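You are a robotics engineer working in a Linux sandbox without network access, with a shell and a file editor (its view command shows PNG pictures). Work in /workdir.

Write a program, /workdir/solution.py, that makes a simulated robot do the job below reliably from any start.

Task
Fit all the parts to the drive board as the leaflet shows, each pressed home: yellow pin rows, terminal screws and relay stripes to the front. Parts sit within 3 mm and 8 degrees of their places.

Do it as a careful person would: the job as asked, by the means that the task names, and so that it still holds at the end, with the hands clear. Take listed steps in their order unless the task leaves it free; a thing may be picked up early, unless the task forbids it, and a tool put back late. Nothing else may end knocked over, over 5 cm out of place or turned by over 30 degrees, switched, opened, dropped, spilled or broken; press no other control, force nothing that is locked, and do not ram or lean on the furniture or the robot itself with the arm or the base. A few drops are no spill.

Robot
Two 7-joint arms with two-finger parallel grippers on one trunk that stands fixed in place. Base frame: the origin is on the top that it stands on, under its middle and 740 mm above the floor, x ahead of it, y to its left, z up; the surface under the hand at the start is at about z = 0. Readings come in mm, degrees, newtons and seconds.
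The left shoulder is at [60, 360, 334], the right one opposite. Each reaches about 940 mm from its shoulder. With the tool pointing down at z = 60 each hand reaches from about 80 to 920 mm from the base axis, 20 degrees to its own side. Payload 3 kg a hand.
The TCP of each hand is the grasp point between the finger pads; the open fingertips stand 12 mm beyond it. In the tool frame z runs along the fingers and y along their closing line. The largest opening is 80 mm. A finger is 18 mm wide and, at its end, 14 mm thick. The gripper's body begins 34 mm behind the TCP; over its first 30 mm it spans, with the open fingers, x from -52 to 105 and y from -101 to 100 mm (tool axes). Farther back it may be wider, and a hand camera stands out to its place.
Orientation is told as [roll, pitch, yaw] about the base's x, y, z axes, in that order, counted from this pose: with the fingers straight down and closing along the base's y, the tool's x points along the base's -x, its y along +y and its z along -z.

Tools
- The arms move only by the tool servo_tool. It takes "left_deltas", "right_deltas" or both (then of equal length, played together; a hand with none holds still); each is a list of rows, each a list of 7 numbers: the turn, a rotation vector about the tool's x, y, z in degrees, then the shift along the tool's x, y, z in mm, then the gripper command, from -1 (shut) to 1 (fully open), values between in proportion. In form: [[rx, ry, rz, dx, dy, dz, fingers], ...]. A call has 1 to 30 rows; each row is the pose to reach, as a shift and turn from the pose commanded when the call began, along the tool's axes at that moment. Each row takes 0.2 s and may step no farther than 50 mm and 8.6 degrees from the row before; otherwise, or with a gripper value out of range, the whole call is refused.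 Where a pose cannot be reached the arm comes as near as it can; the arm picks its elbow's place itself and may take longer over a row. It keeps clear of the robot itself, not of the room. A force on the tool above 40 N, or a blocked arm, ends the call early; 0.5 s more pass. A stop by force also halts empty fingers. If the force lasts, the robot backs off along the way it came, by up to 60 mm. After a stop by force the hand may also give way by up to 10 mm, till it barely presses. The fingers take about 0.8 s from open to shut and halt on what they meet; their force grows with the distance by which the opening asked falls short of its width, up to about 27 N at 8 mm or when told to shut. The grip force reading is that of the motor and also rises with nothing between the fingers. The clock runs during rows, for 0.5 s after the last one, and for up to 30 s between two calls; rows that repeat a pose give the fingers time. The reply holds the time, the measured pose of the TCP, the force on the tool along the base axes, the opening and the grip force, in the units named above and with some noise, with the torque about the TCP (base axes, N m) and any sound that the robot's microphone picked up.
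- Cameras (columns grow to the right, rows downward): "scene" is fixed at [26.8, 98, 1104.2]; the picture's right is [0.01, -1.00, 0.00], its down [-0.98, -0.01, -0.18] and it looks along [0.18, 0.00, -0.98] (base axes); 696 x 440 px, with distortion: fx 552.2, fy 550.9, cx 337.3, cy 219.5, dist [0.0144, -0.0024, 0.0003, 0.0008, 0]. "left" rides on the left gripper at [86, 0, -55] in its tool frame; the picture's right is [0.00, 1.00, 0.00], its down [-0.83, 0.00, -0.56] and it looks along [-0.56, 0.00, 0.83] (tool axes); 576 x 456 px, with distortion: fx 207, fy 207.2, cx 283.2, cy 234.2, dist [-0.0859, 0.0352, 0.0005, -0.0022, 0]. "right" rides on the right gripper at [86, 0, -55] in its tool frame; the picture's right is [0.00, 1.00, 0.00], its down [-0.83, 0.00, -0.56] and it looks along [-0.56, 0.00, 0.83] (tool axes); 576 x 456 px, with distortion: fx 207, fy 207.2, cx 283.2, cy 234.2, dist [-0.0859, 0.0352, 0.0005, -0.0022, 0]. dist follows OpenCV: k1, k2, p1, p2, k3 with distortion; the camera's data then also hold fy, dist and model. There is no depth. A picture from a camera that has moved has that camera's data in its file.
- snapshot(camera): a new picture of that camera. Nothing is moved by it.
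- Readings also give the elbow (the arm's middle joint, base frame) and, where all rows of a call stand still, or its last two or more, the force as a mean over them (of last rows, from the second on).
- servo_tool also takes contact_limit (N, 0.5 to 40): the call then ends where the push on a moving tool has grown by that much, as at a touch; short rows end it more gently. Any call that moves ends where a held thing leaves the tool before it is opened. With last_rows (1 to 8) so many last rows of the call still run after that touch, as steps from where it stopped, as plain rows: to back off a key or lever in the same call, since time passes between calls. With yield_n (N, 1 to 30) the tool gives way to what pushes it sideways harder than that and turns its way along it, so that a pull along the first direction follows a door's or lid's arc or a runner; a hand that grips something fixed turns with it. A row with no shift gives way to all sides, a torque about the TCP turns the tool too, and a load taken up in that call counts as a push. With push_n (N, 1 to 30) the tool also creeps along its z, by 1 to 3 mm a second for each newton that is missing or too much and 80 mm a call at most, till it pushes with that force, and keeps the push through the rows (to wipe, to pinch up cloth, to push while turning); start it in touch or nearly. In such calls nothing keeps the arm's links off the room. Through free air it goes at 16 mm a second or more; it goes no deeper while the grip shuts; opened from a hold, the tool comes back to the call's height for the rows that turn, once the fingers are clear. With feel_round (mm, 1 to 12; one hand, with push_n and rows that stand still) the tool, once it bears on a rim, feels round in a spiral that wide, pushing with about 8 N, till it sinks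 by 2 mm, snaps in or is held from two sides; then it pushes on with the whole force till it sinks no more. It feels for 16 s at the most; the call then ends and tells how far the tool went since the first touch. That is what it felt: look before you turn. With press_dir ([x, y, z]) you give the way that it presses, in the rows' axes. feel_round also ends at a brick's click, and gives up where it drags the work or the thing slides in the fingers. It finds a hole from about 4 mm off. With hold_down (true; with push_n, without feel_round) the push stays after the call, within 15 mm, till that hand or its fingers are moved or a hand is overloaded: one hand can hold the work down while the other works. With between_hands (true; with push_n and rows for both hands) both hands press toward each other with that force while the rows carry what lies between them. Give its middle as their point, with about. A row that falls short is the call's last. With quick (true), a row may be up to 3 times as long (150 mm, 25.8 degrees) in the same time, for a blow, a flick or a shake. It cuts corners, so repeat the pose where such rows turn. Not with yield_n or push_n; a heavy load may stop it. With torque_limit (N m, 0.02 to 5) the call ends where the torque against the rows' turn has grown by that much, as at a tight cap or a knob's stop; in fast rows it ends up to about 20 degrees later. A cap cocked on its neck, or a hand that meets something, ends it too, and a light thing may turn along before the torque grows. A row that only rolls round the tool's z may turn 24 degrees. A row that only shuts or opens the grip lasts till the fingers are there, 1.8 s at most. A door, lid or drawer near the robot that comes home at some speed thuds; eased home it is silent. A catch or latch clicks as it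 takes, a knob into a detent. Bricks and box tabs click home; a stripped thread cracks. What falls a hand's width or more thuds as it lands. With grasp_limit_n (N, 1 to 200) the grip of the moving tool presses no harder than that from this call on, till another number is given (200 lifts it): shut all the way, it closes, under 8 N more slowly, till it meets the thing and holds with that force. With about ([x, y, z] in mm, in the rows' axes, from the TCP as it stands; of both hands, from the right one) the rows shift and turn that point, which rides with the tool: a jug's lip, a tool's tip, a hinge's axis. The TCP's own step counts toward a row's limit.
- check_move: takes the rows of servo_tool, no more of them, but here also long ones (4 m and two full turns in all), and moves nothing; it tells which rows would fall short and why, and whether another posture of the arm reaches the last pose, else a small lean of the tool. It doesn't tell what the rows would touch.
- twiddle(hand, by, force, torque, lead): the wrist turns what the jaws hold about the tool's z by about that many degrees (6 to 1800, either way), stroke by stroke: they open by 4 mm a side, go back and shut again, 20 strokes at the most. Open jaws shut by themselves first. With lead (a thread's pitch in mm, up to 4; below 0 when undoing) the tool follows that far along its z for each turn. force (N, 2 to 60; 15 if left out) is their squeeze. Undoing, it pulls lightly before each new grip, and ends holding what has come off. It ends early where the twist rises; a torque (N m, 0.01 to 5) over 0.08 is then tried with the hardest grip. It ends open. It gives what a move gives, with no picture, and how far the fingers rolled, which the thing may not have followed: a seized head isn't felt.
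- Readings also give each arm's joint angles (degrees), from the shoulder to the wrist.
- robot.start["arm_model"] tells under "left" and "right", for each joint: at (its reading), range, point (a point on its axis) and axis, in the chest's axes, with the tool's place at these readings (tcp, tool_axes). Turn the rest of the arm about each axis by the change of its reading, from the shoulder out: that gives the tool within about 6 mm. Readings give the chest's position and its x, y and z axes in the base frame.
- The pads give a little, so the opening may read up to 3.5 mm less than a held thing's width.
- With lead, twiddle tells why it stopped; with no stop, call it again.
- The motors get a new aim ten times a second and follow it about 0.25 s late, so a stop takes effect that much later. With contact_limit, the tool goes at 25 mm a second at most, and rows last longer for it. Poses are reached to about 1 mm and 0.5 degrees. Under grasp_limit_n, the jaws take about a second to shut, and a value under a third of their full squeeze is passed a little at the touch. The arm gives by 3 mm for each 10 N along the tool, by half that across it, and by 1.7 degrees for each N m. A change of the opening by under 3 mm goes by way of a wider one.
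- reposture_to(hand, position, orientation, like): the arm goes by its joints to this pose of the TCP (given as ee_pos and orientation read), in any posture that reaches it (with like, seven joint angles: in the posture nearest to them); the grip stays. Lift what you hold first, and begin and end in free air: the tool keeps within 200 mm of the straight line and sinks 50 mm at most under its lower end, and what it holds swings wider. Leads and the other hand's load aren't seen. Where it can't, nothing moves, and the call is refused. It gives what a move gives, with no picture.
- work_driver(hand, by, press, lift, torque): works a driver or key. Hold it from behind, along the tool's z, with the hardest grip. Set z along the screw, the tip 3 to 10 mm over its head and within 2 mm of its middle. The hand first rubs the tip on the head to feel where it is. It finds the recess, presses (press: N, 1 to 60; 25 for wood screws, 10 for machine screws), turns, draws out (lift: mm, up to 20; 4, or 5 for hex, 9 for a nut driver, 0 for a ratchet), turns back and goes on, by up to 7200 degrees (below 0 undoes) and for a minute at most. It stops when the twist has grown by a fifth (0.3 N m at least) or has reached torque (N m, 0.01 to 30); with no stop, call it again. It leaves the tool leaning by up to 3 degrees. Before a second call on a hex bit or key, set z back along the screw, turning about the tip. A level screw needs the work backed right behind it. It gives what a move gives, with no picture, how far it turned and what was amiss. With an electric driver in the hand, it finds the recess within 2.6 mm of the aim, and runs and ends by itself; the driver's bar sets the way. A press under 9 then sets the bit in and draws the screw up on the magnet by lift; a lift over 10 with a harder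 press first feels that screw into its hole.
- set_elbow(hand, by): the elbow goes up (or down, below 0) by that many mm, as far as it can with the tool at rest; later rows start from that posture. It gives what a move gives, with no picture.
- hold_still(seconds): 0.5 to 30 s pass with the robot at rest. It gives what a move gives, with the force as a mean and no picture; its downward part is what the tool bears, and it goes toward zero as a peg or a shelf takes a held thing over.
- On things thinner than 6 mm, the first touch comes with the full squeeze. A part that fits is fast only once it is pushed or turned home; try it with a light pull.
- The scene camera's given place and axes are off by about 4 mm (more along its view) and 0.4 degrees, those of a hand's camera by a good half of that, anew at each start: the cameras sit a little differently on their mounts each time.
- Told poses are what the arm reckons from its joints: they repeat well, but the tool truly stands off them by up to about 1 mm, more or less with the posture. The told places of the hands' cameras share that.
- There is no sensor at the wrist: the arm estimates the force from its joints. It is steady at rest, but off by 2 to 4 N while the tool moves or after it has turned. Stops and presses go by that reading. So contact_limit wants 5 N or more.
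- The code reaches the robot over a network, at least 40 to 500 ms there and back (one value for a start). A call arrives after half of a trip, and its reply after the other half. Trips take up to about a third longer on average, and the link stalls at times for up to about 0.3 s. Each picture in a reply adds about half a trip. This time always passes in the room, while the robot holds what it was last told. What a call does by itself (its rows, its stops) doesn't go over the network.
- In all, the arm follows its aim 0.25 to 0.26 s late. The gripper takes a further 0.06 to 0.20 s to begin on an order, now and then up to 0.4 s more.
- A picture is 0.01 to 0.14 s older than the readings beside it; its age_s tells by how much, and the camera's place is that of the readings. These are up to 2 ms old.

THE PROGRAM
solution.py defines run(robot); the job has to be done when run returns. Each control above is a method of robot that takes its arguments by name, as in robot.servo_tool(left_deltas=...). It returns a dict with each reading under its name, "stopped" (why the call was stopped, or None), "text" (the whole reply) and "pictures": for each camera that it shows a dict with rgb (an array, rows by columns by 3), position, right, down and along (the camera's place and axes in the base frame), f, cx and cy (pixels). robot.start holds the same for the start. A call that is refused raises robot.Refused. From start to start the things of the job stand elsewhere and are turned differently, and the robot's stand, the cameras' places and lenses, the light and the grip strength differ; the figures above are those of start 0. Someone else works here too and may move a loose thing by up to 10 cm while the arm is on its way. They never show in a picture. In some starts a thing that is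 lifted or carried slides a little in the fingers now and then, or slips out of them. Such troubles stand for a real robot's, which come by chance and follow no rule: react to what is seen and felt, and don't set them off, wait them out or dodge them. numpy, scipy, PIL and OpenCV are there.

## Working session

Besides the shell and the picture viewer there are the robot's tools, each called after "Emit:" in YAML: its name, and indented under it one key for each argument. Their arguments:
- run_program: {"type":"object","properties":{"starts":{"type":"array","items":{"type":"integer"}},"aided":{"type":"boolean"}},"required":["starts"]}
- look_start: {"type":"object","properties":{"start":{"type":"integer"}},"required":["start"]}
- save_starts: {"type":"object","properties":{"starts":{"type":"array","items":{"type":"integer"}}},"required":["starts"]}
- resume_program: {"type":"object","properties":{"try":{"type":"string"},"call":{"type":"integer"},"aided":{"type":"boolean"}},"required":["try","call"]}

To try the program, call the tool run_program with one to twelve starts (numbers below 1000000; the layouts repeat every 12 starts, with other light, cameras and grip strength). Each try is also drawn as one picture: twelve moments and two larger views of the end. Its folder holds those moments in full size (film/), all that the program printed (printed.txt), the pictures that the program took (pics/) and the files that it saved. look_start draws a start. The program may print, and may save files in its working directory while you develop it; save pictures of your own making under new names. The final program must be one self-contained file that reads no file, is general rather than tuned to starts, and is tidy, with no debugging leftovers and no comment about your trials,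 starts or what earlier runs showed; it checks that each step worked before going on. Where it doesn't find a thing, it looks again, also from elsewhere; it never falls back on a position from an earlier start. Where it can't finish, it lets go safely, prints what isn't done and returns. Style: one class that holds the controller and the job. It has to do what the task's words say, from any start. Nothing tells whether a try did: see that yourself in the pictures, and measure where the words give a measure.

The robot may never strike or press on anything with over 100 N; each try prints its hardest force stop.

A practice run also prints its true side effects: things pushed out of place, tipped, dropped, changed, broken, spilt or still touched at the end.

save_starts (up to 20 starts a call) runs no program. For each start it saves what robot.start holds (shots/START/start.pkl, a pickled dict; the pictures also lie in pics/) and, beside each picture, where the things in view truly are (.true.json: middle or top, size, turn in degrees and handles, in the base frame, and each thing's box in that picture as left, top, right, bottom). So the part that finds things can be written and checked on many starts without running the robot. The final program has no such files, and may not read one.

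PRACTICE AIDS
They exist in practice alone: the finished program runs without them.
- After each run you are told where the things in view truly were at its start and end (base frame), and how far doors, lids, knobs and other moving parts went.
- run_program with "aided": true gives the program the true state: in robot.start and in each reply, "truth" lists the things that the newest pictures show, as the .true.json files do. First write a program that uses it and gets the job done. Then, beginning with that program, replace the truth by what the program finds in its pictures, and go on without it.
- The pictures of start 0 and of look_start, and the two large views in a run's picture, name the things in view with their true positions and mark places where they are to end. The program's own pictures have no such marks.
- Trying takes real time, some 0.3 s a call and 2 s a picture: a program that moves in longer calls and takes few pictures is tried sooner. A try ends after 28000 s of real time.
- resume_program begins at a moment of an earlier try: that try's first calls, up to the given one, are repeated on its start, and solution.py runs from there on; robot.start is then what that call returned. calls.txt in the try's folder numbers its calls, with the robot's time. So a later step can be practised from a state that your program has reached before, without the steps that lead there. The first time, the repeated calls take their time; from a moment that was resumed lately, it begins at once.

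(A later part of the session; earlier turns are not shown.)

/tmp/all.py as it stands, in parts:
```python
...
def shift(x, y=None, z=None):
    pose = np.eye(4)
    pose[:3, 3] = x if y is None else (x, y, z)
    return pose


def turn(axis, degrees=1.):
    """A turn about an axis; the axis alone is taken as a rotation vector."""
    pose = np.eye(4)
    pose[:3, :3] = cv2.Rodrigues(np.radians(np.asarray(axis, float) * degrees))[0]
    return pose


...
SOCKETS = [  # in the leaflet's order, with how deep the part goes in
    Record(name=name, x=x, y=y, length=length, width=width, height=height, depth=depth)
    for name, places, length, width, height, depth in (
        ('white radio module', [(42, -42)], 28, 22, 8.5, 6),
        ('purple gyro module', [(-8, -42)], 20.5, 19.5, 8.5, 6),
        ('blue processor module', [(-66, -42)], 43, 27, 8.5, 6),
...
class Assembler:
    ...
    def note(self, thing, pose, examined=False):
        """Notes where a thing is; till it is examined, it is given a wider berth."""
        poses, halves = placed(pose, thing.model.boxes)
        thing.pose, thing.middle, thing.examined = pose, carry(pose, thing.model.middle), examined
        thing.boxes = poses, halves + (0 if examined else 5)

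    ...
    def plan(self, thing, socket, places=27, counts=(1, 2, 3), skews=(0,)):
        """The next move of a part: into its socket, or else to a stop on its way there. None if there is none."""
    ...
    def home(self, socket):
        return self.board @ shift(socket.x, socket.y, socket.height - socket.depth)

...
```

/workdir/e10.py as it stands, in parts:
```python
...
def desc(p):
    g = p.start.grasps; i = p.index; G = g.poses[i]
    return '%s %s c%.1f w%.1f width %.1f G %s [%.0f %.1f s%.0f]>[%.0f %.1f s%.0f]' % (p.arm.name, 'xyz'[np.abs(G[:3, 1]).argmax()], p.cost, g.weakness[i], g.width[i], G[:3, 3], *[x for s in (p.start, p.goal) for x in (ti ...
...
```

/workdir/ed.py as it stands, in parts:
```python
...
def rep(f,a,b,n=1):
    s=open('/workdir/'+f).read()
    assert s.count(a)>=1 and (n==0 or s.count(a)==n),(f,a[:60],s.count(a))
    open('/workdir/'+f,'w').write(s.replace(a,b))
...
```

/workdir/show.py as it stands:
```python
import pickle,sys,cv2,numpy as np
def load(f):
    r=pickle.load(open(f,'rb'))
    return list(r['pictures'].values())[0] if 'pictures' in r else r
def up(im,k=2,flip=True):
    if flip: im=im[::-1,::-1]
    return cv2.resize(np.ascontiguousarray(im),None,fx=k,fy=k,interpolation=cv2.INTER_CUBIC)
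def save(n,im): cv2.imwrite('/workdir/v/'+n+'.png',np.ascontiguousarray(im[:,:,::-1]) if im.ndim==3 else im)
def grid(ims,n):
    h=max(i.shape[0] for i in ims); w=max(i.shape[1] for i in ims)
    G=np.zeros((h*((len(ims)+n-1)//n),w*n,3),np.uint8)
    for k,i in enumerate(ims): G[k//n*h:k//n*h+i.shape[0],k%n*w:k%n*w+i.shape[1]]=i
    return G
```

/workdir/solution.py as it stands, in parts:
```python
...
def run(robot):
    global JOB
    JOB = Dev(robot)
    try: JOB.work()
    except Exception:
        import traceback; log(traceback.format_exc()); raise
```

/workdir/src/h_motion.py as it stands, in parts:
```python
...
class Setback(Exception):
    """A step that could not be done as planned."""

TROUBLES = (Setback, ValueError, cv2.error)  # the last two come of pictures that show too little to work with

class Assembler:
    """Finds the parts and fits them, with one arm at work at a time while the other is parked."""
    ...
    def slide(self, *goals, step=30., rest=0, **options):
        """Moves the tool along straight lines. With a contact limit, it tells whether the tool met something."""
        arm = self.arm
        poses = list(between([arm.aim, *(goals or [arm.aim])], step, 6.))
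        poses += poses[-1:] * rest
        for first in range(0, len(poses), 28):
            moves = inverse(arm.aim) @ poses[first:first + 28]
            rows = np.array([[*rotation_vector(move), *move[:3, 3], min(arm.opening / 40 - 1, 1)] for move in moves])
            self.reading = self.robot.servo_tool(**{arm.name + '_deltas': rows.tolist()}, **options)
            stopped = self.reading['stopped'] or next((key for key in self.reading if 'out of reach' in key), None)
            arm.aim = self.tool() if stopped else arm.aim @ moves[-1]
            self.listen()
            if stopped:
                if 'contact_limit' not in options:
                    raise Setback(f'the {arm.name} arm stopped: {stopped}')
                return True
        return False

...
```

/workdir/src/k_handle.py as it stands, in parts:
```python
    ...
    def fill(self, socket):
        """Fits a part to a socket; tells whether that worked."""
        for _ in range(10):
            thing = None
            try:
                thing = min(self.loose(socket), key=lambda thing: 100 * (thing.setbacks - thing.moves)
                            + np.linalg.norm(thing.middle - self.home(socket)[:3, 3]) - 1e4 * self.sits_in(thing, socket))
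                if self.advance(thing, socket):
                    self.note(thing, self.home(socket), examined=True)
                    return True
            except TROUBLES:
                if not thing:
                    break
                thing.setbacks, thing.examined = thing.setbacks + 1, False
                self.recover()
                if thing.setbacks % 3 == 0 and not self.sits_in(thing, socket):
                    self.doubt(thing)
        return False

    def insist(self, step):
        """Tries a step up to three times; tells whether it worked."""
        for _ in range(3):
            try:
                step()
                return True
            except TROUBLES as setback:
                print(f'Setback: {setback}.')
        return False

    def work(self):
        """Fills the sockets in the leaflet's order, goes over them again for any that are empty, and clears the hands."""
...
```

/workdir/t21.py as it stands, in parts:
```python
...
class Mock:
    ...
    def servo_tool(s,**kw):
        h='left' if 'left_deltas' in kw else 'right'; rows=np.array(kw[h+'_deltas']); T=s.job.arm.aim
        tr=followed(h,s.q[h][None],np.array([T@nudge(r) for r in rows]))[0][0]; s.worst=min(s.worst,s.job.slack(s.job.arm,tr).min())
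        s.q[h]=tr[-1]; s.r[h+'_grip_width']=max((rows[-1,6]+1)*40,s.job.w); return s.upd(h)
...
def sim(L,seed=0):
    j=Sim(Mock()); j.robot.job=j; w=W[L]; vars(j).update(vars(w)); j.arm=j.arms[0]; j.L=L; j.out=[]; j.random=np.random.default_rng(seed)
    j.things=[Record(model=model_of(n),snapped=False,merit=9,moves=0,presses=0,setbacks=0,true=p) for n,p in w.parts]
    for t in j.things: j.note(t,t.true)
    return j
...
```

```bash
cd /workdir && cat > a.py <<'EOF'
from t21 import *
def one(seed):
    j=sim(11,seed); me=min((t for t in j.things if 'driver' in t.model.name),key=lambda t:np.hypot(*(t.middle[:2]-(328,611)))); used=[me]
    for s in SOCKETS[:5]:
        t=next(t for t in j.things if t.model.name==s.name and not any(t is u for u in used)); used.append(t); t.true=j.home(s); t.snapped=True; j.note(t,t.true,True)
    for yaw in range(seed*30,360,60):
        j.note(me,shift(152,88,0)@turn(Z,yaw),True); me.moves=1; T=time.time(); m=j.plan(me,SOCKETS[5]); print(yaw,m and desc(m),'%.0f'%(time.time()-T),flush=True)
Pool(2).map(one,range(2),1)
EOF
timeout 400 python3 a.py; grep -n "dict.fromkeys" t21.py | cut -c1-50
```

```text
30 r y c4.1 w1.8 [0 0.0 s16]>[0 0.1 s13] 1
0 r y c4.0 w1.8 [-0 0.0 s16]>[-0 0.1 s16] 2
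90 r y c4.2 w1.8 [0 0.0 s15]>[0 0.1 s13] 1
60 r y c4.2 w1.8 [0 0.0 s15]>[0 0.1 s13] 1
150 r y c4.5 w1.9 [-15 0.2 s15]>[-15 0.3 s17] 1
210 r y c3.9 w1.8 [-0 0.0 s15]>[-0 0.1 s16] 0
270 r y c3.8 w1.8 [0 0.0 s15]>[0 0.1 s13] 1
330 r y c4.2 w1.9 [-10 0.1 s14]>[-10 0.1 s13] 1
120 r x c6.9 w3.0 [-0 0.0 s15]>[-0 1.7 s13] 3
180 r y c4.0 w1.8 [-0 0.0 s15]>[-0 0.1 s16] 1
240 r y c3.9 w1.8 [-0 0.0 s15]>[-0 0.1 s16] 1
300 r x c6.6 w3.0 [0 0.0 s15]>[0 1.7 s13] 3
53:        if not r or s.cost>25 or any(o[0]=='!' 
```

```bash
cd /workdir && cat > b.py <<'EOF'
from ed import *
f='src/k_handle.py'
rep(f,"""            except TROUBLES:
                if not thing:""","""            except TROUBLES as setback:
                print(f'Setback with a {socket.name}: {setback}.')
                if not thing:""")
f='src/h_motion.py'
rep(f,"TROUBLES = (Setback, ValueError, cv2.error)  # the last two come of pictures that show too little to work with","TROUBLES = (Setback, ValueError, IndexError, cv2.error)  # the errors come of pictures that show too little to work with")
rep(f,"""            self.reading = self.robot.servo_tool(**{arm.name + '_deltas': rows.tolist()}, **options)
""","""            try:
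                self.reading = self.robot.servo_tool(**{arm.name + '_deltas': rows.tolist()}, **options)
            except self.robot.Refused as refusal:
                raise Setback(f'the {arm.name} arm did not move: {refusal}') from None
""")
EOF
python3 b.py
cat > final.sh <<'EOF'
cat src/*.py > solution.py
printf '\n\ndef run(robot):\n    Assembler(robot).work()\n' >> solution.py
EOF
sh final.sh; awk 'length>120{print FILENAME": "FNR": "$0}' src/*.py; python3 - <<'EOF'
import ast,re,collections
s=open('/workdir/solution.py').read(); t=ast.parse(s); c=collections.Counter(re.findall(r'\w+',s))
names=set()
for n in ast.walk(t):
    if isinstance(n,(ast.FunctionDef,ast.ClassDef)): names.add(n.name)
    if isinstance(n,ast.alias): names.add(n.asname or n.name)
    if isinstance(n,ast.Name) and isinstance(n.ctx,ast.Store): names.add(n.id)
    if isinstance(n,ast.Attribute) and isinstance(n.ctx,ast.Store): names.add(n.attr)
print([n for n in names if c[n]<2])
for f in ast.walk(t):
    if isinstance(f,ast.FunctionDef):
        st={n.id for n in ast.walk(f) if isinstance(n,ast.Name) and isinstance(n.ctx,ast.Store)}|{a.arg for a in f.args.args}
        ld={n.id for n in ast.walk(f) if isinstance(n,ast.Name) and isinstance(n.ctx,ast.Load)}
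        if st-ld-{'_'}: print(f.name,st-ld-{'_'})
EOF
head -22 solution.py; grep -n "open(\|pickle\|truth\|print(" solution.py
```

```text
src/a_geometry.py: 226:                                                   (0, 126, -40, 40, 0, 100)], shift(0, side, 0)) for side in (360, -360)])
src/b_camera.py: 77:     return [views[k] for k in np.argsort(distances) if open_[k] and in_sight(views[k], project(views[k], spots)).all()][:4]
src/d_parts.py: 43:             *[block('silver', x, y, length, 3.5, 35, 35.1) for x, length in ((-2.5, 4.8), (3.4, 2.4)) for y in (0, 5.6)]]
src/e_vision.py: 113:         scores = scores + dot(area, np.where(unhidden, evidence.take(model.spot_colours * patch.depth.size + pixel), -.7))
src/e_vision.py: 314:     fits += [fit_from(best.pose @ about(model.middle, turn(Z, 180)), best.resting, FINE), fit_from(best.pose, False, FINE)]
src/g_grasps.py: 8: HAND_CORNERS = np.array([pose @ (*corner * half, 1) for pose, half in zip(*HAND_BODY) for corner in CORNERS], np.float32)
src/g_grasps.py: 30:             touch = np.clip(within / 2 + .25, 0, 1) * ((faces > reach[..., None] - 1).all(0) & (along > places[:, 2:] - 6))
src/g_grasps.py: 142:         trials[:, 7:], ease = follow(trials[:, 7:], np.array([shift(0, 0, HOVER) @ tools, tools, shift(40 * way) @ tools]))
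src/g_grasps.py: 185:         if (tool_gap(track, HAND_BODY, obstacles, 5).min() > 4 and tool_gap(track, finger_boxes(0), obstacles, 2).min() > 1
src/j_plan.py: 73:             stops += [shift(spots[k * len(spots) // count]) @ turn(Z, yaw) @ poses for k, yaw in enumerate(yaws) if spots]
src/j_plan.py: 153:                 yield Record(arm=arm, way=way, opening=opening, push=push, cost=onward + cost + self.strain_of(arm, way) / 25)
src/k_handle.py: 100:                 pose = inverse(tool @ nudge(np.r_[rotation_vector(off), off[:3, 3]] * (0, 1, 0, 1, 0, 1))) @ move.start.pose
src/k_handle.py: 159:         return shift(0, 0, site.corners[:, 2].min() - carry(poses[1] @ held.pose, held.model.corners)[..., 2].min()) @ poses
src/k_handle.py: 197:         choices = [(self.strain_of(arm, [shift(0, 0, HOVER) @ tool, tool]) + 60 * (arm is not self.arm) - 40 * gap, arm, tool)
src/k_handle.py: 277:                             + np.linalg.norm(thing.middle - self.home(socket)[:3, 3]) - 1e4 * self.sits_in(thing, socket))
src/k_handle.py: 302:         """Fills the sockets in the leaflet's order, goes over them again for any that are empty, and clears the hands."""
['inside', '__init__', 'run']
pieces {'count'}
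sightings {'weight', 'total'}
note {'self'}
shove {'hover'}
insist {'self'}
"""Fits the modules, fuses, terminal plugs and relays to the drive board.

Lengths are in mm and angles in degrees. A pose is a 4 x 4 matrix. A set of
boxes is a pair of arrays: their poses and their half sizes.
"""
import contextlib
import functools
import itertools
from types import SimpleNamespace as Record

import cv2
import numpy as np
from PIL import Image, ImageDraw, ImageFont
from scipy import ndimage
from scipy.optimize import least_squares
from scipy.spatial import ConvexHull
from scipy.spatial.transform import Rotation

# ---------------------------------------------------------------- geometry

X, Y, Z = np.eye(3)
CORNERS = np.array(list(itertools.product((-1., 1.), repeat=3)))
2371:                print(f'Setback with a {socket.name}: {setback}.')
2387:                print(f'Setback: {setback}.')
2398:            print(f'Not done: a {socket.name} is not fitted.')
```

```bash
cd /workdir && ls runs | tail -2 && grep -n "def inside" -A6 src/*.py; grep -n "def pieces" -A10 src/*.py; grep -n "def sightings" -A34 src/*.py | grep -n "weight\|total"; sed -n 224,227p src/a_geometry.py; sed -n 70,78p src/b_camera.py; sed -n 39,44p src/d_parts.py; sed -n 109,114p src/e_vision.py; sed -n 28,31p src/g_grasps.py; grep -n "ImageFont" src/*.py
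```

```text
026_start166
026_start167
src/b_camera.py:46:def inside(view, pixels, rim=0):
src/b_camera.py-47-    return ((pixels >= rim) & (pixels <= view.lens.size - 1 - rim)).all(-1)
src/b_camera.py-48-
src/b_camera.py-49-
src/b_camera.py-50-def sample(image, pixels):
src/b_camera.py-51-    """The image's values at a 2-D array of pixels; zero beyond its rim."""
src/b_camera.py-52-    return cv2.remap(image, pixels.astype(np.float32), None, cv2.INTER_LINEAR)
src/f_room.py:30:def pieces(mask):
src/f_room.py-31-    """The connected pieces of a mask, the largest first."""
src/f_room.py-32-    labels, count = ndimage.label(mask)
src/f_room.py-33-    return [labels == k + 1 for k in np.argsort(-np.bincount(labels.ravel())[1:])]
src/f_room.py-34-
src/f_room.py-35-
src/f_room.py-36-def rectangle(points):
src/f_room.py-37-    """The pose and the half sizes of the least level rectangle round some points, its long side along x."""
src/f_room.py-38-    (x, y), size, angle = cv2.minAreaRect(points[:, :2].astype(np.float32))
src/f_room.py-39-    return shift(x, y, 0) @ turn(Z, angle + 90 * (size[0] < size[1])), np.sort(size)[::-1] / 2
src/f_room.py-40-
5:src/f_room.py-202-    totals = np.full((len(heights), *cells.shape[:2], len(COLOURS)), -.04, np.float32)
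6:src/f_room.py-203-    weights = np.full_like(totals[..., :1], .02)
10:src/f_room.py-207-        for total, weight, height in zip(totals, weights, heights):
13:src/f_room.py-210-            total += near * sample(evidence, pixels)
14:src/f_room.py-211-            weight += near
15:src/f_room.py-212-    layers = np.array([blurred(layer, 1.1) for layer in totals / weights])
               boxes_of([(-19, 19, -19, 19, 0, 1200)], shift(0, 0, 100) @ turn(Y, -14)))
FIXED_PARTS = joined(TRUNK, ARM_FEET, *[boxes_of([(0, 70, -96, 96, 0, 16), (0, 102, -72, 72, 0, 20),
                                                  (0, 126, -40, 40, 0, 100)], shift(0, side, 0)) for side in (360, -360)])



def nearest_views(views, point, hiding):
    """The nearest few of the views that show a point."""
    eyes = np.array([view.pose[:3, 3] for view in views])
    distances, spots = np.linalg.norm(eyes - point, axis=1), plane(shift(point), 12, 12, 12)
    open_ = ray_reach(eyes, unit(point - eyes), hiding) > distances - 12
    return [views[k] for k in np.argsort(distances) if open_[k] and in_sight(views[k], project(views[k], spots)).all()][:4]

def relay():
    return [block('black', 0, 0, 15.2, 22.8, 9, 35), block('silver', 0, -8, 13.5, 4.8, 35, 35.1),
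            block('silver', 0, 7.5, 6.3, .8, 0, 9), block('silver', 0, .5, 6.3, .8, 0, 9),
            block('gold', -4.5, -7, .8, 4.8, 0, 9), block('gold', 4.5, -7, .8, 4.8, 0, 9),
            *[block('silver', x, y, length, 3.5, 35, 35.1) for x, length in ((-2.5, 4.8), (3.4, 2.4)) for y in (0, 5.6)]]

    """For many poses of a part, the evidence of its colours where it would be seen."""
    scores = 0.
    for patch, evidence in zip(patches, maps):
        pixel, area, unhidden = spots_seen(model, rotations, middles, patch)
        scores = scores + dot(area, np.where(unhidden, evidence.take(model.spot_colours * patch.depth.size + pixel), -.7))
    return scores / len(patches)
            within = np.minimum(9 - np.abs(across - places[:, :1]), FINGER_END - along + places[:, 2:])
            reach = np.where(within > -1.5, faces, -99).max(-1)
            touch = np.clip(within / 2 + .25, 0, 1) * ((faces > reach[..., None] - 1).all(0) & (along > places[:, 2:] - 6))
            firm = touch.sum(1) > 4
src/a_geometry.py:13:from PIL import Image, ImageDraw, ImageFont
src/c_board.py:43:    ImageDraw.Draw(sheet).text((10, 10), text, 255, ImageFont.load_default(72), stroke_width=2)
```

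```bash
cd /workdir && wc -l src/*.py && cat final.sh && awk 'length>120{print FILENAME": "FNR": "$0}' src/*.py && grep -n "inside(" src/*.py dev.py *.py | grep -v solution | head -20 && grep -n "labels, count" src/*.py && grep -n "hover" src/*.py
```

```text
   348 src/a_geometry.py
    83 src/b_camera.py
    92 src/c_board.py
   111 src/d_parts.py
   326 src/e_vision.py
   224 src/f_room.py
   187 src/g_grasps.py
   317 src/h_motion.py
   236 src/i_look.py
   165 src/j_plan.py
   309 src/k_handle.py
  2398 total
cat src/*.py > solution.py
printf '\n\ndef run(robot):\n    Assembler(robot).work()\n' >> solution.py
src/a_geometry.py: 226:                                                   (0, 126, -40, 40, 0, 100)], shift(0, side, 0)) for side in (360, -360)])
src/b_camera.py: 77:     return [views[k] for k in np.argsort(distances) if open_[k] and in_sight(views[k], project(views[k], spots)).all()][:4]
src/d_parts.py: 43:             *[block('silver', x, y, length, 3.5, 35, 35.1) for x, length in ((-2.5, 4.8), (3.4, 2.4)) for y in (0, 5.6)]]
src/e_vision.py: 113:         scores = scores + dot(area, np.where(unhidden, evidence.take(model.spot_colours * patch.depth.size + pixel), -.7))
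src/e_vision.py: 314:     fits += [fit_from(best.pose @ about(model.middle, turn(Z, 180)), best.resting, FINE), fit_from(best.pose, False, FINE)]
src/g_grasps.py: 8: HAND_CORNERS = np.array([pose @ (*corner * half, 1) for pose, half in zip(*HAND_BODY) for corner in CORNERS], np.float32)
src/g_grasps.py: 30:             touch = np.clip(within / 2 + .25, 0, 1) * ((faces > reach[..., None] - 1).all(0) & (along > places[:, 2:] - 6))
src/g_grasps.py: 142:         trials[:, 7:], ease = follow(trials[:, 7:], np.array([shift(0, 0, HOVER) @ tools, tools, shift(40 * way) @ tools]))
src/g_grasps.py: 185:         if (tool_gap(track, HAND_BODY, obstacles, 5).min() > 4 and tool_gap(track, finger_boxes(0), obstacles, 2).min() > 1
src/j_plan.py: 73:             stops += [shift(spots[k * len(spots) // count]) @ turn(Z, yaw) @ poses for k, yaw in enumerate(yaws) if spots]
src/j_plan.py: 153:                 yield Record(arm=arm, way=way, opening=opening, push=push, cost=onward + cost + self.strain_of(arm, way) / 25)
src/k_handle.py: 100:                 pose = inverse(tool @ nudge(np.r_[rotation_vector(off), off[:3, 3]] * (0, 1, 0, 1, 0, 1))) @ move.start.pose
src/k_handle.py: 159:         return shift(0, 0, site.corners[:, 2].min() - carry(poses[1] @ held.pose, held.model.corners)[..., 2].min()) @ poses
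src/k_handle.py: 197:         choices = [(self.strain_of(arm, [shift(0, 0, HOVER) @ tool, tool]) + 60 * (arm is not self.arm) - 40 * gap, arm, tool)
src/k_handle.py: 277:                             + np.linalg.norm(thing.middle - self.home(socket)[:3, 3]) - 1e4 * self.sits_in(thing, socket))
src/k_handle.py: 302:         """Fills the sockets in the leaflet's order, goes over them again for any that are empty, and clears the hands."""
src/b_camera.py:46:def inside(view, pixels, rim=0):
dev.py:35:        w=(inside(v,px,2)&~(fingers&(px[...,1]>285)&(abs(px[...,0]-283)>70))&(px[...,1]<405))*res**3
dev.py:92:                    px=project(v,np.linspace(C[i],C[j],int(np.linalg.norm(C[i]-C[j])/1.5)+12)); px=((px[inside(v,px)]+.5)*k).astype(int); im[px[:,1],px[:,0]]=col
ba.py:18:            M.append(inside(v,px,3)&~((px[...,1]>280)&(abs(px[...,0]-283)>65))&(px[...,1]<400)&(res>.8))
dev.py:35:        w=(inside(v,px,2)&~(fingers&(px[...,1]>285)&(abs(px[...,0]-283)>70))&(px[...,1]<405))*res**3
dev.py:92:                    px=project(v,np.linspace(C[i],C[j],int(np.linalg.norm(C[i]-C[j])/1.5)+12)); px=((px[inside(v,px)]+.5)*k).astype(int); im[px[:,1],px[:,0]]=col
t1.py:20:        w=(inside(v,px,2)&~((px[...,1]>285)&(abs(px[...,0]-283)>70))&(px[...,1]<405)).all()*res**3
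src/f_room.py:32:    labels, count = ndimage.label(mask)
src/k_handle.py:52:        hover, start, end, _ = stroke.way
src/k_handle.py:88:        hover, tool = approach(move.start, move.index)
src/k_handle.py:91:        self.go(hover, tool)
src/k_handle.py:105:                    hover = shift(aside) @ hover
src/k_handle.py:109:        self.slide(hover, step=6)
src/k_handle.py:152:        hover, tool = approach(site, held.move.index)
src/k_handle.py:153:        self.slide(hover @ inverse(tool) @ self.arm.aim, step=8)
```

```bash
cd /workdir && cp -r src v/src_027pre && cat src/a_geometry.py src/b_camera.py src/c_board.py
```

```text
"""Fits the modules, fuses, terminal plugs and relays to the drive board.

Lengths are in mm and angles in degrees. A pose is a 4 x 4 matrix. A set of
boxes is a pair of arrays: their poses and their half sizes.
"""
import contextlib
import functools
import itertools
from types import SimpleNamespace as Record

import cv2
import numpy as np
from PIL import Image, ImageDraw, ImageFont
from scipy import ndimage
from scipy.optimize import least_squares
from scipy.spatial import ConvexHull
from scipy.spatial.transform import Rotation

# ---------------------------------------------------------------- geometry

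X, Y, Z = np.eye(3)
CORNERS = np.array(list(itertools.product((-1., 1.), repeat=3)))


def shift(x, y=None, z=None):
    pose = np.eye(4)
    pose[:3, 3] = x if y is None else (x, y, z)
    return pose


def turn(axis, degrees=1.):
    """A turn about an axis; the axis alone is taken as a rotation vector."""
    pose = np.eye(4)
    pose[:3, :3] = cv2.Rodrigues(np.radians(np.asarray(axis, float) * degrees))[0]
    return pose


def nudge(step):
    """The pose of a rotation vector and a shift, in that order."""
    return shift(step[3:6]) @ turn(step[:3])


def about(point, move):
    """A move whose turn goes round a point."""
    return shift(point) @ move @ shift(-point)


def leaning(a, b):
    """The least turn that brings one direction to another."""
    return turn(unit(np.cross(a + 1e-7 * (X + Y), b)), np.degrees(np.arccos(np.clip(a @ b, -1, 1))))


def inverse(pose):
    return np.linalg.inv(pose)


def carry(pose, points):
    """Points given in the pose's frame, told in the outer frame."""
    return np.asarray(points, float) @ pose[:3, :3].T + pose[:3, 3]


def rotation_vector(pose):
    return Rotation.from_matrix(pose[:3, :3]).as_rotvec(degrees=True)


def difference(a, b):
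    """The distance and the angle between two poses."""
    cosine = ((a[:3, :3] * b[:3, :3]).sum() - 1) / 2
    return np.linalg.norm(a[:3, 3] - b[:3, 3]), np.degrees(np.arccos(np.clip(cosine, -1, 1)))


def between(poses, length=12., angle=5.):
    """Poses in even steps along straight lines from the first of the given ones to the last."""
    steps = []
    for a, b in zip(poses, poses[1:]):
        move = inverse(a) @ b
        count = int(max(np.divide(difference(a, b), (length, angle)))) + 1
        whole = np.r_[rotation_vector(move), move[:3, 3]]
        steps += [a @ nudge(whole * (k + 1) / count) for k in range(count)]
    return np.array(steps)


def unit(vector):
    return vector / np.maximum(np.linalg.norm(vector, axis=-1, keepdims=True), 1e-9)


def dot(a, b):
    return (a * b).sum(-1)


def boxes_of(spans, pose=np.eye(4)):
    """Boxes from rows of (x0, x1, y0, y1, z0, z1) in the pose's frame."""
    spans = np.array(spans, float).reshape(-1, 3, 2)
    poses = np.tile(pose, (len(spans), 1, 1))
    poses[:, :3, 3] = carry(pose, spans.mean(2))
    return poses, np.abs(spans[:, :, 1] - spans[:, :, 0]) / 2


NO_BOXES = boxes_of([])


def joined(*box_sets):
    return tuple(np.concatenate(arrays) for arrays in zip(NO_BOXES, *box_sets))


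def placed(pose, boxes):
    return pose @ boxes[0], boxes[1]


def bounds(boxes):
    """The lowest and the highest x, y and z of each box."""
    poses, halves = boxes
    return poses[:, :3, 3] + np.multiply.outer((-1, 1), dot(np.abs(poses[:, :3, :3]), halves[:, None]))


def within_reach(boxes, points, reach):
    """Those boxes that may lie within reach of some points."""
    (low, high), points = bounds(boxes), np.reshape(points, (-1, 3))
    near = ((low < points.max(0, initial=-np.inf) + reach) & (high > points.min(0, initial=np.inf) - reach)).all(1)
    return boxes[0][near], boxes[1][near]


def taller(boxes, height):
    tall = bounds(boxes)[1][:, 2] > height
    return boxes[0][tall], boxes[1][tall]


def ray_spans(origins, rays, low, high):
    """How far along each ray it enters a box, and where it leaves it."""
    inverted = 1 / np.where(rays == 0, 1e-9, rays)
    a, b = (low - origins) * inverted, (high - origins) * inverted
    return np.maximum(np.minimum(a, b).max(-1), 0), np.maximum(a, b).min(-1)


def ray_reach(origins, rays, boxes):
    """How far each ray goes till it meets one of the boxes."""
    reach = np.full(rays.shape[:-1], np.inf)
    for pose, half in zip(*boxes):
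        enter, leave = ray_spans(carry(inverse(pose), origins), rays @ pose[:3, :3], -half, half)
        reach = np.where(enter < leave, np.minimum(reach, enter), reach)
    return reach


def ground_under(points, boxes):
    """The height of what lies under some points, which may be a little way into it."""
    return points[..., 2] + 6 - ray_reach(points + 6 * Z, 0 * points - Z, boxes)


def box_gap(poses, halves, fixed, cap):
    """For each of N places of B moving boxes, the least gap to the fixed boxes (cap at most)."""
    gaps, radii = np.full(len(poses), float(cap)), np.linalg.norm(halves, axis=-1)
    fixed_poses, fixed_halves = fixed = within_reach(fixed, poses[..., :3, 3], radii.max() + cap)
    near = sphere_gaps(poses[..., :3, 3], radii, fixed) < cap
    n, b, m = np.nonzero(near)
    if not len(n):
        return gaps
    to_fixed = fixed_poses[m, :3, :3].transpose(0, 2, 1)
    axes = to_fixed @ poses[n, b, :3, :3]
    offset = np.einsum('kij,kj->ki', to_fixed, poses[n, b, :3, 3] - fixed_poses[m, :3, 3])
    mine, other = np.broadcast_to(halves, poses.shape[:2] + (3,))[n, b], fixed_halves[m]
    size = np.abs(axes)
    gap = (np.abs(offset) - other - np.einsum('kij,kj->ki', size, mine)).max(1)
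    n, axes, offset, mine, other, size, gap = (
        a[gap < cap] for a in (n, axes, offset, mine, other, size, gap))
    along_mine = np.abs(np.einsum('kij,ki->kj', axes, offset)) - mine - np.einsum('kij,ki->kj', size, other)
    gap = np.maximum(gap, along_mine.max(1, initial=-np.inf))
    u, v = [1, 2, 0], [2, 0, 1]
    for i in range(3):
        across = (np.abs(offset[:, [v[i]]] * axes[:, u[i]] - offset[:, [u[i]]] * axes[:, v[i]])
                  - other[:, [u[i]]] * size[:, v[i]] - other[:, [v[i]]] * size[:, u[i]]
                  - mine[:, u] * size[:, i, v] - mine[:, v] * size[:, i, u])
        length = np.sqrt(np.maximum(1 - axes[:, i] ** 2, 1e-9))
        gap = np.maximum(gap, np.where(length > 1e-2, across / length, -np.inf).max(1, initial=-np.inf))
    np.minimum.at(gaps, n, gap)
    return gaps


def sphere_gaps(centres, radii, fixed):
    """The gap of every sphere to every fixed box, along a new last axis."""
    centres, radii, poses, halves = (np.asarray(array, np.float32) for array in (centres, radii, *fixed))
    squares = 0.
    for i in range(3):
        axis = poses[:, :3, i]
        beyond = np.abs(centres @ axis.T - dot(axis, poses[:, :3, 3])) - halves[:, i]
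        squares = squares + np.maximum(beyond, 0) ** 2
    return np.sqrt(squares) - radii[..., None]


# ---------------------------------------------------------------- the robot's shape

HANDS = ('left', 'right')
DOWN = np.diag([-1., 1., -1., 1.])
MIRROR = {'left': np.diag([1., -1., 1., 1.]), 'right': np.eye(4)}
SHOULDER = np.array([60., -360., 334.])  # of the right arm; the left arm is its mirror image
LINKS = ((0, 0, 0), (0, 0, -90), (0, 316, 90), (82.5, 0, 90), (-82.5, 384, -90), (0, 0, 90), (88, 0, 90))
TOOL_LENGTH = 207.
LINK_STEPS = np.array([shift(a, 0, 0) @ turn(X, twist) @ shift(0, 0, d) for a, d, twist in LINKS])
TOOL_STEP = shift(0, 0, TOOL_LENGTH) @ turn(Z, 180)
JOINT_SIGN = np.array([1., 1., 1., -1., 1., -1., 1.])
JOINT_ZERO = np.array([0., 0., 0., 0., 0., 180., 0.])
JOINT_LOW = np.array([-164., -99., -164., 6., -164., -33., -209.])
JOINT_HIGH = np.array([164., 99., 164., 174., 164., 179., 119.])
ARM_SPHERES = np.array([  # link, centre, radius
    (0, 0, 0, -300, 74), (0, 0, 0, -240, 64), (0, 0, 0, -180, 59), (0, 0, 0, -130, 59), (0, 0, -30, -75, 58),
    (0, 0, -75, 0, 62), (0, 0, -25, 0, 59),
    (1, 0, 0, 25, 59), (1, 0, 0, 75, 62), (1, 0, -75, 30, 58), (1, 0, -130, 0, 59), (1, 0, -175, 0, 59),
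    (2, 0, 0, -100, 59), (2, 0, 0, -60, 57), (2, 42, 28, -30, 57), (2, 82, 64, 0, 61), (2, 82, 20, 0, 59),
    (3, 0, 0, 20, 59), (3, 0, 0, 64, 61), (3, -42, 30, 28, 57), (3, -82, 60, 0, 57), (3, -82, 100, 0, 59),
    (4, 0, 0, -235, 59), (4, 0, 20, -195, 54), (4, 0, 55, -150, 46), (4, 0, 72, -105, 44), (4, 0, 80, -60, 46),
    (4, 0, 80, 0, 56), (4, 0, 45, 0, 52),
    (5, 0, 0, 0, 52), (5, 45, 10, 0, 52), (5, 88, 40, 0, 53), (5, 88, -12, 0, 52), (6, 0, 0, 62, 48)], float)
SPHERE_LINK = ARM_SPHERES[:, 0].astype(int)
SPHERE_RADIUS = ARM_SPHERES[:, 4]
FINGER_END = 12.
CAMERA = np.array([[0, -.827, -.562, 85.7], [1, 0, 0, 0], [0, -.562, .827, -54.6], [0, 0, 0, 1]])
HAND_BODY = joined(
    boxes_of([(-18, 18, -97, 97, -50, -34), (-25, 25, -101, 101, -60, -41), (-32, 32, -104, 104, -100, -56),
              (-52, -20, -16, 16, -75, -43), (-27, 27, -104, 104, -138, -100), (-43, 43, -43, 43, -150, -97)]),
    boxes_of([(-12, 12, -12, 12, -25, 0)], CAMERA),
    boxes_of([(-36, 36, -6, 6, -6, 6)], shift(60, 0, -82) @ turn(Y, -26)))
ARM_FEET = boxes_of([row for side in (360, -360) for row in ((-95, 45, side - 96, side + 96, 0, 40),
                                                             (-80, 60, side - 68, side + 68, 0, 140))])
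TRUNK = joined(boxes_of([(-125, 73, -27, 27, 76, 106), (-50, 50, -50, 50, 0, 30), (-45, 45, -38, 38, 0, 76)]),
               boxes_of([(-19, 19, -19, 19, 0, 1200)], shift(0, 0, 100) @ turn(Y, -14)))
FIXED_PARTS = joined(TRUNK, ARM_FEET, *[boxes_of([(0, 70, -96, 96, 0, 16), (0, 102, -72, 72, 0, 20),
                                                  (0, 126, -40, 40, 0, 100)], shift(0, side, 0)) for side in (360, -360)])


def link_poses(joints):
    """The poses of the right arm's seven links and its tool, for N postures."""
    angles = np.radians(np.atleast_2d(joints) * JOINT_SIGN + JOINT_ZERO)
    turns = np.tile(np.eye(4), angles.shape + (1, 1))
    turns[..., 0, 0] = turns[..., 1, 1] = np.cos(angles)
    turns[..., 1, 0], turns[..., 0, 1] = np.sin(angles), -np.sin(angles)
    steps = [*(LINK_STEPS @ turns).swapaxes(0, 1), TOOL_STEP]
    return np.stack(list(itertools.accumulate(steps, np.matmul, initial=shift(SHOULDER)))[1:], 1)


def arm_shape(hand, joints):
    """The tool's pose and the centres of the arm's spheres, for N postures."""
    poses, mirror = link_poses(joints), MIRROR[hand]
    links = poses[:, SPHERE_LINK]
    centres = np.einsum('nsij,sj->nsi', links[..., :3, :3], ARM_SPHERES[:, 1:4]) + links[..., :3, 3]
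    return mirror @ poses[:, 7] @ mirror, centres * mirror.diagonal()[:3]


def postures(hand, tool, last_joint=None, margin=1.):
    """All postures that reach the tool's pose, for a range of angles of the last joint."""
    tool = MIRROR[hand] @ tool @ MIRROR[hand]
    if last_joint is None:
        last_joint = np.arange(JOINT_LOW[6] + 2, JOINT_HIGH[6], 3.)
    t7 = np.radians(last_joint)
    x6 = np.sin(t7)[:, None] * tool[:3, 1] - np.cos(t7)[:, None] * tool[:3, 0]
    y6 = -tool[:3, 2]
    reach = SHOULDER - (tool[:3, 3] + TOOL_LENGTH * y6 - LINKS[6][0] * x6)
    upper, lower, crank = LINKS[2][1], LINKS[4][1], LINKS[3][0]
    l1, l2 = np.hypot(upper, crank), np.hypot(lower, crank)
    found = []
    with np.errstate(invalid='ignore'):
        t4 = (np.arctan2(upper, crank) + np.arctan2(lower, crank) - 2 * np.pi
              + np.arccos((l1 * l1 + l2 * l2 - dot(reach, reach)) / (2 * l1 * l2)))
        c4, s4 = np.cos(t4)[:, None], np.sin(t4)[:, None]
        across, along = crank - crank * c4 - upper * s4, crank * s4 - upper * c4 - lower
        a, b = dot(reach, x6), reach @ y6
        for wrist in (1, -1):
            t6 = np.arctan2(a, b) + wrist * np.arccos(along[:, 0] / np.hypot(a, b))
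            c6, s6 = np.cos(t6)[:, None], np.sin(t6)[:, None]
            z5, x5 = s6 * x6 + c6 * y6, c6 * x6 - s6 * y6
            x4 = unit((reach - along * z5) / across)
            t5 = np.arctan2(-dot(x5, np.cross(x4, z5)), dot(x5, x4))
            x3, z3 = c4 * x4 - s4 * z5, s4 * x4 + c4 * z5
            t1, t2 = np.arctan2(z3[:, 1], z3[:, 0]), np.arccos(z3[:, 2])
            z2 = np.stack([-np.sin(t1), np.cos(t1), 0 * t1], 1)
            t3 = np.arctan2(dot(x3, z2), dot(x3, np.cross(z2, z3)))
            found += [np.stack([t1, t2, t3, t4, t5, t6, t7], 1),
                      np.stack([t1 + np.pi, -t2, t3 + np.pi, t4, t5, t6, t7], 1)]
    joints = (np.degrees(np.concatenate(found)) - JOINT_ZERO) * JOINT_SIGN
    joints = (joints[np.isfinite(joints).all(1)] - JOINT_LOW) % 360 + JOINT_LOW
    return joints[joint_room(joints).min(1) >= margin]


def followed(hand, joints, tools):
    """How N postures change as the tool passes through some poses, and whether each keeps up with it."""
    track, keeps_up = [], np.ones(len(joints), bool)
    for tool in MIRROR[hand] @ tools @ MIRROR[hand]:
        for _ in range(3):
            poses = link_poses(joints)
            axes, at = poses[:, :7, :3, 2] * JOINT_SIGN[:, None], poses[:, 7, :3]
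            miss = np.c_[tool[..., :3, 3] - at[..., 3], 100 * np.cross(at[..., :3], tool[..., :3, :3], axis=-2).sum(-1)]
            rates = np.concatenate([np.cross(axes, at[:, None, :, 3] - poses[:, :7, :3, 3]), 200 * axes], -1)
            free = rates * np.clip(joint_room(joints) / 6, .01, 1)[..., None]
            step = free @ np.linalg.solve(rates.swapaxes(1, 2) @ free + np.eye(6), miss[..., None])
            joints = np.clip(joints + np.clip(np.degrees(step[..., 0]), -9, 9), JOINT_LOW, JOINT_HIGH)
        keeps_up &= np.abs(miss).max(1) < 1
        track.append(joints)
    return np.stack(track, 1), keeps_up


def joint_room(joints):
    return np.minimum(joints - JOINT_LOW, JOINT_HIGH - joints)


@functools.cache
def finger_boxes(opening):
    """The boxes of both fingers in the tool's frame."""
    sides = [turn(Z, angle) @ shift(0, opening / 2, 0) for angle in (0, 180)]
    return joined(*[boxes_of([(-9, 9, 0, 14, -8, FINGER_END)], side) for side in sides],
                  *[boxes_of([(-9.5, 9.5, -11, 0, -46, -4)], side @ shift(0, 14, FINGER_END) @ turn(X, 19))
                    for side in sides])


def tool_gap(tools, boxes, fixed, cap=20.):
    """For N poses of the tool, the least gap between boxes that ride on it and fixed ones."""
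    return box_gap(tools[:, None] @ boxes[0], boxes[1], fixed, cap)


def hand_boxes(opening):
    return joined(HAND_BODY, finger_boxes(opening))


def hand_to_spheres(tools, boxes, centres, radii):
    """For N poses of the tool, the least gap between boxes that ride on it and spheres."""
    in_tool = (centres - tools[:, None, :3, 3]) @ tools[:, :3, :3]
    return sphere_gaps(in_tool, radii, boxes).min((1, 2))


def spheres_gap(centres, radii, other_centres, other_radii):
    """For N places of some spheres, the least gap to other spheres."""
    squares = (dot(centres, centres)[..., None] + dot(other_centres, other_centres)[..., None, :]
               - 2 * centres @ other_centres.swapaxes(-1, -2))
    return (np.sqrt(np.abs(squares)) - radii[:, None] - other_radii).min((-1, -2))


def own_gap(tools, centres):
    """For N postures, the least gap between the hand or wrist and the same arm's lower links."""
    number = np.arange(len(SPHERE_LINK)) - np.argmax(SPHERE_LINK == 4)
    lower, wrist = SPHERE_LINK <= 1, number >= 3
    near = lower | ((number >= 0) & (number < 4))
    camera = (tools @ (70, 0, -20, 1))[:, None, :3]  # the robot keeps more room before the lens
    outer = np.concatenate([centres[:, wrist], camera], 1), np.r_[SPHERE_RADIUS[wrist] - 5, 8]
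    return np.minimum(spheres_gap(centres[:, lower], SPHERE_RADIUS[lower], *outer),
                      hand_to_spheres(tools, HAND_BODY, centres[:, near], SPHERE_RADIUS[near]))


def strain(joints, ease):
    """How awkward N postures are, given the room that each has."""
    twist = np.maximum(np.abs(joints[:, [0, 2, 4]]) - (90, 60, 70), 0).sum(1)
    return np.maximum(20 - ease, 0) ** 2 / 3 + np.linalg.norm(joints * (.2, .1, .4, 0, .3, 0, 0), axis=1) + twist


# ---------------------------------------------------------------- cameras

def camera_pose(picture):
    """The pose of a picture's camera as it is told."""
    pose = shift(np.array(picture['position'], float))
    u, _, vt = np.linalg.svd(np.column_stack([picture[axis] for axis in ('right', 'down', 'along')]))
    pose[:3, :3] = u @ vt
    return pose


def lens_of(picture):
    """The camera's lens, with the ray through each pixel."""
    height, width = picture['rgb'].shape[:2]
    focal = np.array([picture['f'], picture.get('fy', picture['f'])], float)
    middle = np.array([picture['cx'], picture['cy']], float)
    lens = Record(focal=focal, middle=middle, size=np.array([width, height]),
                  bend=np.array(picture.get('dist', np.zeros(5)), float))
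    seen = (np.stack(np.meshgrid(np.arange(width), np.arange(height)), -1) - middle) / focal
    flat = seen.copy()
    for _ in range(8):
        flat += seen - bent(lens, flat)
    lens.rays = np.dstack([flat, np.ones((height, width))]).astype(np.float32)
    lens.field = np.abs(flat).max((0, 1))
    return lens


def bent(lens, flat):
    k1, k2, p1, p2, k3 = lens.bend
    x, y = flat[..., 0], flat[..., 1]
    r2 = x * x + y * y
    radial = 1 + r2 * (k1 + r2 * (k2 + r2 * k3))
    return np.stack([x * radial + 2 * p1 * x * y + p2 * (r2 + 2 * x * x),
                     y * radial + p1 * (r2 + 2 * y * y) + 2 * p2 * x * y], -1)


def project(view, points):
    """The pixels of points of the base frame; what is out of view lands beyond the picture's rim."""
    local = (np.asarray(points, float) - view.pose[:3, 3]) @ view.pose[:3, :3]
    flat = local[..., :2] / np.maximum(local[..., 2:], 1e-3)
    flat = np.clip(flat, -1.5 * view.lens.field, 1.5 * view.lens.field)
    return bent(view.lens, flat) * view.lens.focal + view.lens.middle


def inside(view, pixels, rim=0):
    return ((pixels >= rim) & (pixels <= view.lens.size - 1 - rim)).all(-1)


def sample(image, pixels):
    """The image's values at a 2-D array of pixels; zero beyond its rim."""
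    return cv2.remap(image, pixels.astype(np.float32), None, cv2.INTER_LINEAR)


def in_sight(view, pixels):
    """Whether the pixels show the room, rather than the camera's own hand."""
    return sample(view.clear, pixels) > 0


def clear_of_hand(lens, opening):
    """The part of a hand camera's picture that its own hand leaves clear."""
    camera = Record(pose=CAMERA, lens=lens)
    clear = np.ones(lens.rays.shape[:2], np.uint8)
    rays = lens.rays @ CAMERA[:3, :3].T
    clear[rays[..., 2] < -.42 * rays[..., 0]] = 0
    for pose, half in zip(*finger_boxes(opening)):
        outline = project(camera, carry(pose, CORNERS * (half + 3.5))).astype(np.int32)
        cv2.fillConvexPoly(clear, cv2.convexHull(outline), 0)
    return clear


def nearest_views(views, point, hiding):
    """The nearest few of the views that show a point."""
    eyes = np.array([view.pose[:3, 3] for view in views])
    distances, spots = np.linalg.norm(eyes - point, axis=1), plane(shift(point), 12, 12, 12)
    open_ = ray_reach(eyes, unit(point - eyes), hiding) > distances - 12
    return [views[k] for k in np.argsort(distances) if open_[k] and in_sight(views[k], project(views[k], spots)).all()][:4]


def plane(pose, half_width, half_height, step):
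    """A grid of points about the pose's origin in its x-y plane, with y upward."""
    across, up = (np.arange(-int(half / step), int(half / step) + 1) * step for half in (half_width, half_height))
    return pose[:3, 3] + across[:, None] * pose[:3, 0] - up[:, None, None] * pose[:3, 1]


# ---------------------------------------------------------------- the drive board
# Its frame lies in the middle of its face, with x to the right and y to the back.

BOARD_HEIGHT = 21.5
BOARD_HALF = (112, 75)
LABELS = (  # the print on the board: text, x, y, width, height
    ('MOTOR A', -84.3, 43.5, 26.5, 4.1), ('MOTOR B', -44.6, 43.5, 26.3, 4.1), ('MOTOR C', -4.3, 43.5, 26.7, 4.1),
    ('DRIVER A', -84.05, -5.1, 27.8, 4.1), ('DRIVER B', -44.3, -5., 27.6, 4.1), ('DRIVER C', -4.1, -4.9, 27.6, 4.1),
    ('RELAY A', 42.1, 34.7, 24.7, 4.1), ('RELAY B', 41.9, -9.2, 24.4, 4.1), ('12 V IN', 89.5, 43.6, 19.1, 4.1),
    ('10 A', 89.7, 6.95, 11.6, 4.1), ('15 A', 89.65, -24.95, 11.6, 4.1), ('20 A', 89.4, -56.9, 11.9, 4.1),
    ('PROCESSOR', -65.85, -59.6, 28.6, 3.2), ('GYRO', -8.2, -55.85, 17., 4.1), ('RADIO', 42.05, -57.1, 18., 4.1),
    ('BALL', -91.5, -69.35, 16., 4.6), ('ROBOT', -70.5, -69.3, 22., 4.6), ('DRIVE', -49., -69.25, 18.2, 4.6),
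    ('BOARD', -26.6, -69.25, 22., 4.6), ('REV C', -2.65, -69.2, 18.5, 4.6))
PRINT_STEP = .33
SOCKETS = [  # in the leaflet's order, with how deep the part goes in
    Record(name=name, x=x, y=y, length=length, width=width, height=height, depth=depth)
    for name, places, length, width, height, depth in (
        ('white radio module', [(42, -42)], 28, 22, 8.5, 6),
        ('purple gyro module', [(-8, -42)], 20.5, 19.5, 8.5, 6),
        ('blue processor module', [(-66, -42)], 43, 27, 8.5, 6),
        ('red driver module', [(-84, 8), (-44, 8), (-4, 8)], 23, 17, 8.5, 6),
        ('yellow blade fuse', [(90, -46)], 21, 7.5, 8.5, 6.5),
        ('blue blade fuse', [(90, -14)], 21, 7.5, 8.5, 6.5),
        ('red blade fuse', [(90, 18)], 21, 7.5, 8.5, 6.5),
        ('orange terminal plug', [(90, 54)], 13, 11.6, 8.5, 8),
        ('green terminal plug', [(-84, 54), (-44, 54), (-4, 54)], 18, 11.6, 8.5, 8),
        ('black relay', [(42, 52), (42, 8)], 18, 25, 10.5, 9))
    for x, y in places]
SOCKET_BOXES = boxes_of([(s.x - s.length / 2, s.x + s.length / 2, s.y - s.width / 2, s.y + s.width / 2, 0, s.height)
                         for s in SOCKETS])
BOARD_BOXES = boxes_of([  # the base plate, the face, the room under it, the clamps, the coloured fields of the fuses
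    (-142, 142, -85, 85, -BOARD_HEIGHT, -15.5), (-112, 112, -75, 75, -1.6, 0), (-112, 112, -60, 60, -15.5, -1),
    (111, 127, -56, 56, -15.5, 3), (-127, -111, -56, 56, -15.5, 3),
    *[(s.x - 15, s.x + 15, s.y - 8, s.y + 8, 0, .1) for s in SOCKETS if 'fuse' in s.name]])


@functools.cache
def print_of(text, width, height):
    """A label as it looks from above."""
    sheet = Image.new('L', (700, 120))
    ImageDraw.Draw(sheet).text((10, 10), text, 255, ImageFont.load_default(72), stroke_width=2)
    ink = np.array(sheet.crop(sheet.getbbox()), np.float32)
    size, rim = np.array(ink.shape[::-1]), 30
    grid = plane(np.eye(4), width / 2 + 1, height / 2 + 1, PRINT_STEP)[..., :2] / (width, -height)
    return sample(cv2.GaussianBlur(np.pad(ink, rim), None, 4), grid * size + (size - 1) / 2 + rim)


def peak_of(scores):
    """The best score of a map and its offset from the middle (rightward, upward), between the cells."""
    row, column = np.add(np.unravel_index(scores[1:-1, 1:-1].argmax(), np.subtract(scores.shape, 2)), 1)
    before, best, after = np.transpose([scores[row, column - 1:column + 2], scores[row - 1:row + 2, column]])
    between = np.clip((before - after) / np.minimum(before - 2 * best + after, -1e-6) / 2, -1, 1)
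    return best[0], ((column, row) + between - np.array(scores.shape[::-1]) // 2) * (1, -1)


def find_labels(view, board, reach):
    """The labels that a view shows near their places: their spots on the board and the rays to them."""
    found = []
    for text, x, y, width, height in LABELS:
        pixels = project(view, plane(board @ shift(x, y, 0), width / 2 + 1 + reach, height / 2 + 1 + reach, PRINT_STEP))
        patch = sample(view.rgb, pixels)[..., 0].astype(np.float32)
        score, offset = peak_of(cv2.matchTemplate(patch, print_of(text, width, height), cv2.TM_CCOEFF_NORMED))
        spot = board @ shift(*(x, y) + offset * PRINT_STEP, 0)
        if score > .62 and in_sight(view, project(view, plane(spot, width / 2 + 2, 4, 2))).all():
            found.append(((x, y, 0), sample(view.lens.rays, project(view, spot[:3, 3])[None, None])[0, 0]))
    return found


def calibration(views, board, reach):
    """Corrects an arm's frame and its camera's mount so that its views agree on the board's print.

    Returns both and the number of labels that agree.
    """
    found = [(view.told, *label) for view in views for label in find_labels(view, board, reach)]
    if not found:
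        return np.eye(4), np.eye(4), 0
    told, spots, rays = (np.array(column) for column in zip(*found))
    doubt = np.array([.1, .1, 5, 30, 30, 2, .4, .4, .4, 3, 3, 3])

    def misses(x):
        cameras = nudge(x[:6]) @ inverse(board) @ told @ nudge(x[6:])
        local = np.einsum('nij,ni->nj', cameras[:, :3, :3], spots - cameras[:, :3, 3])
        return local[:, :2] - rays[:, :2] * local[:, 2:]

    x = np.zeros(12)
    for spread in (reach, reach / 2, 2., 1., .5, .5):
        weights = 1 / (1 + dot(misses(x), misses(x))[:, None] / spread ** 2)
        x = least_squares(lambda x: np.r_[(misses(x) * weights).ravel() / .4, x / doubt], x).x
    agreed = (np.linalg.norm(misses(x), axis=1) < .8).sum()
    return board @ nudge(x[:6]) @ inverse(board), nudge(x[6:]), agreed
```

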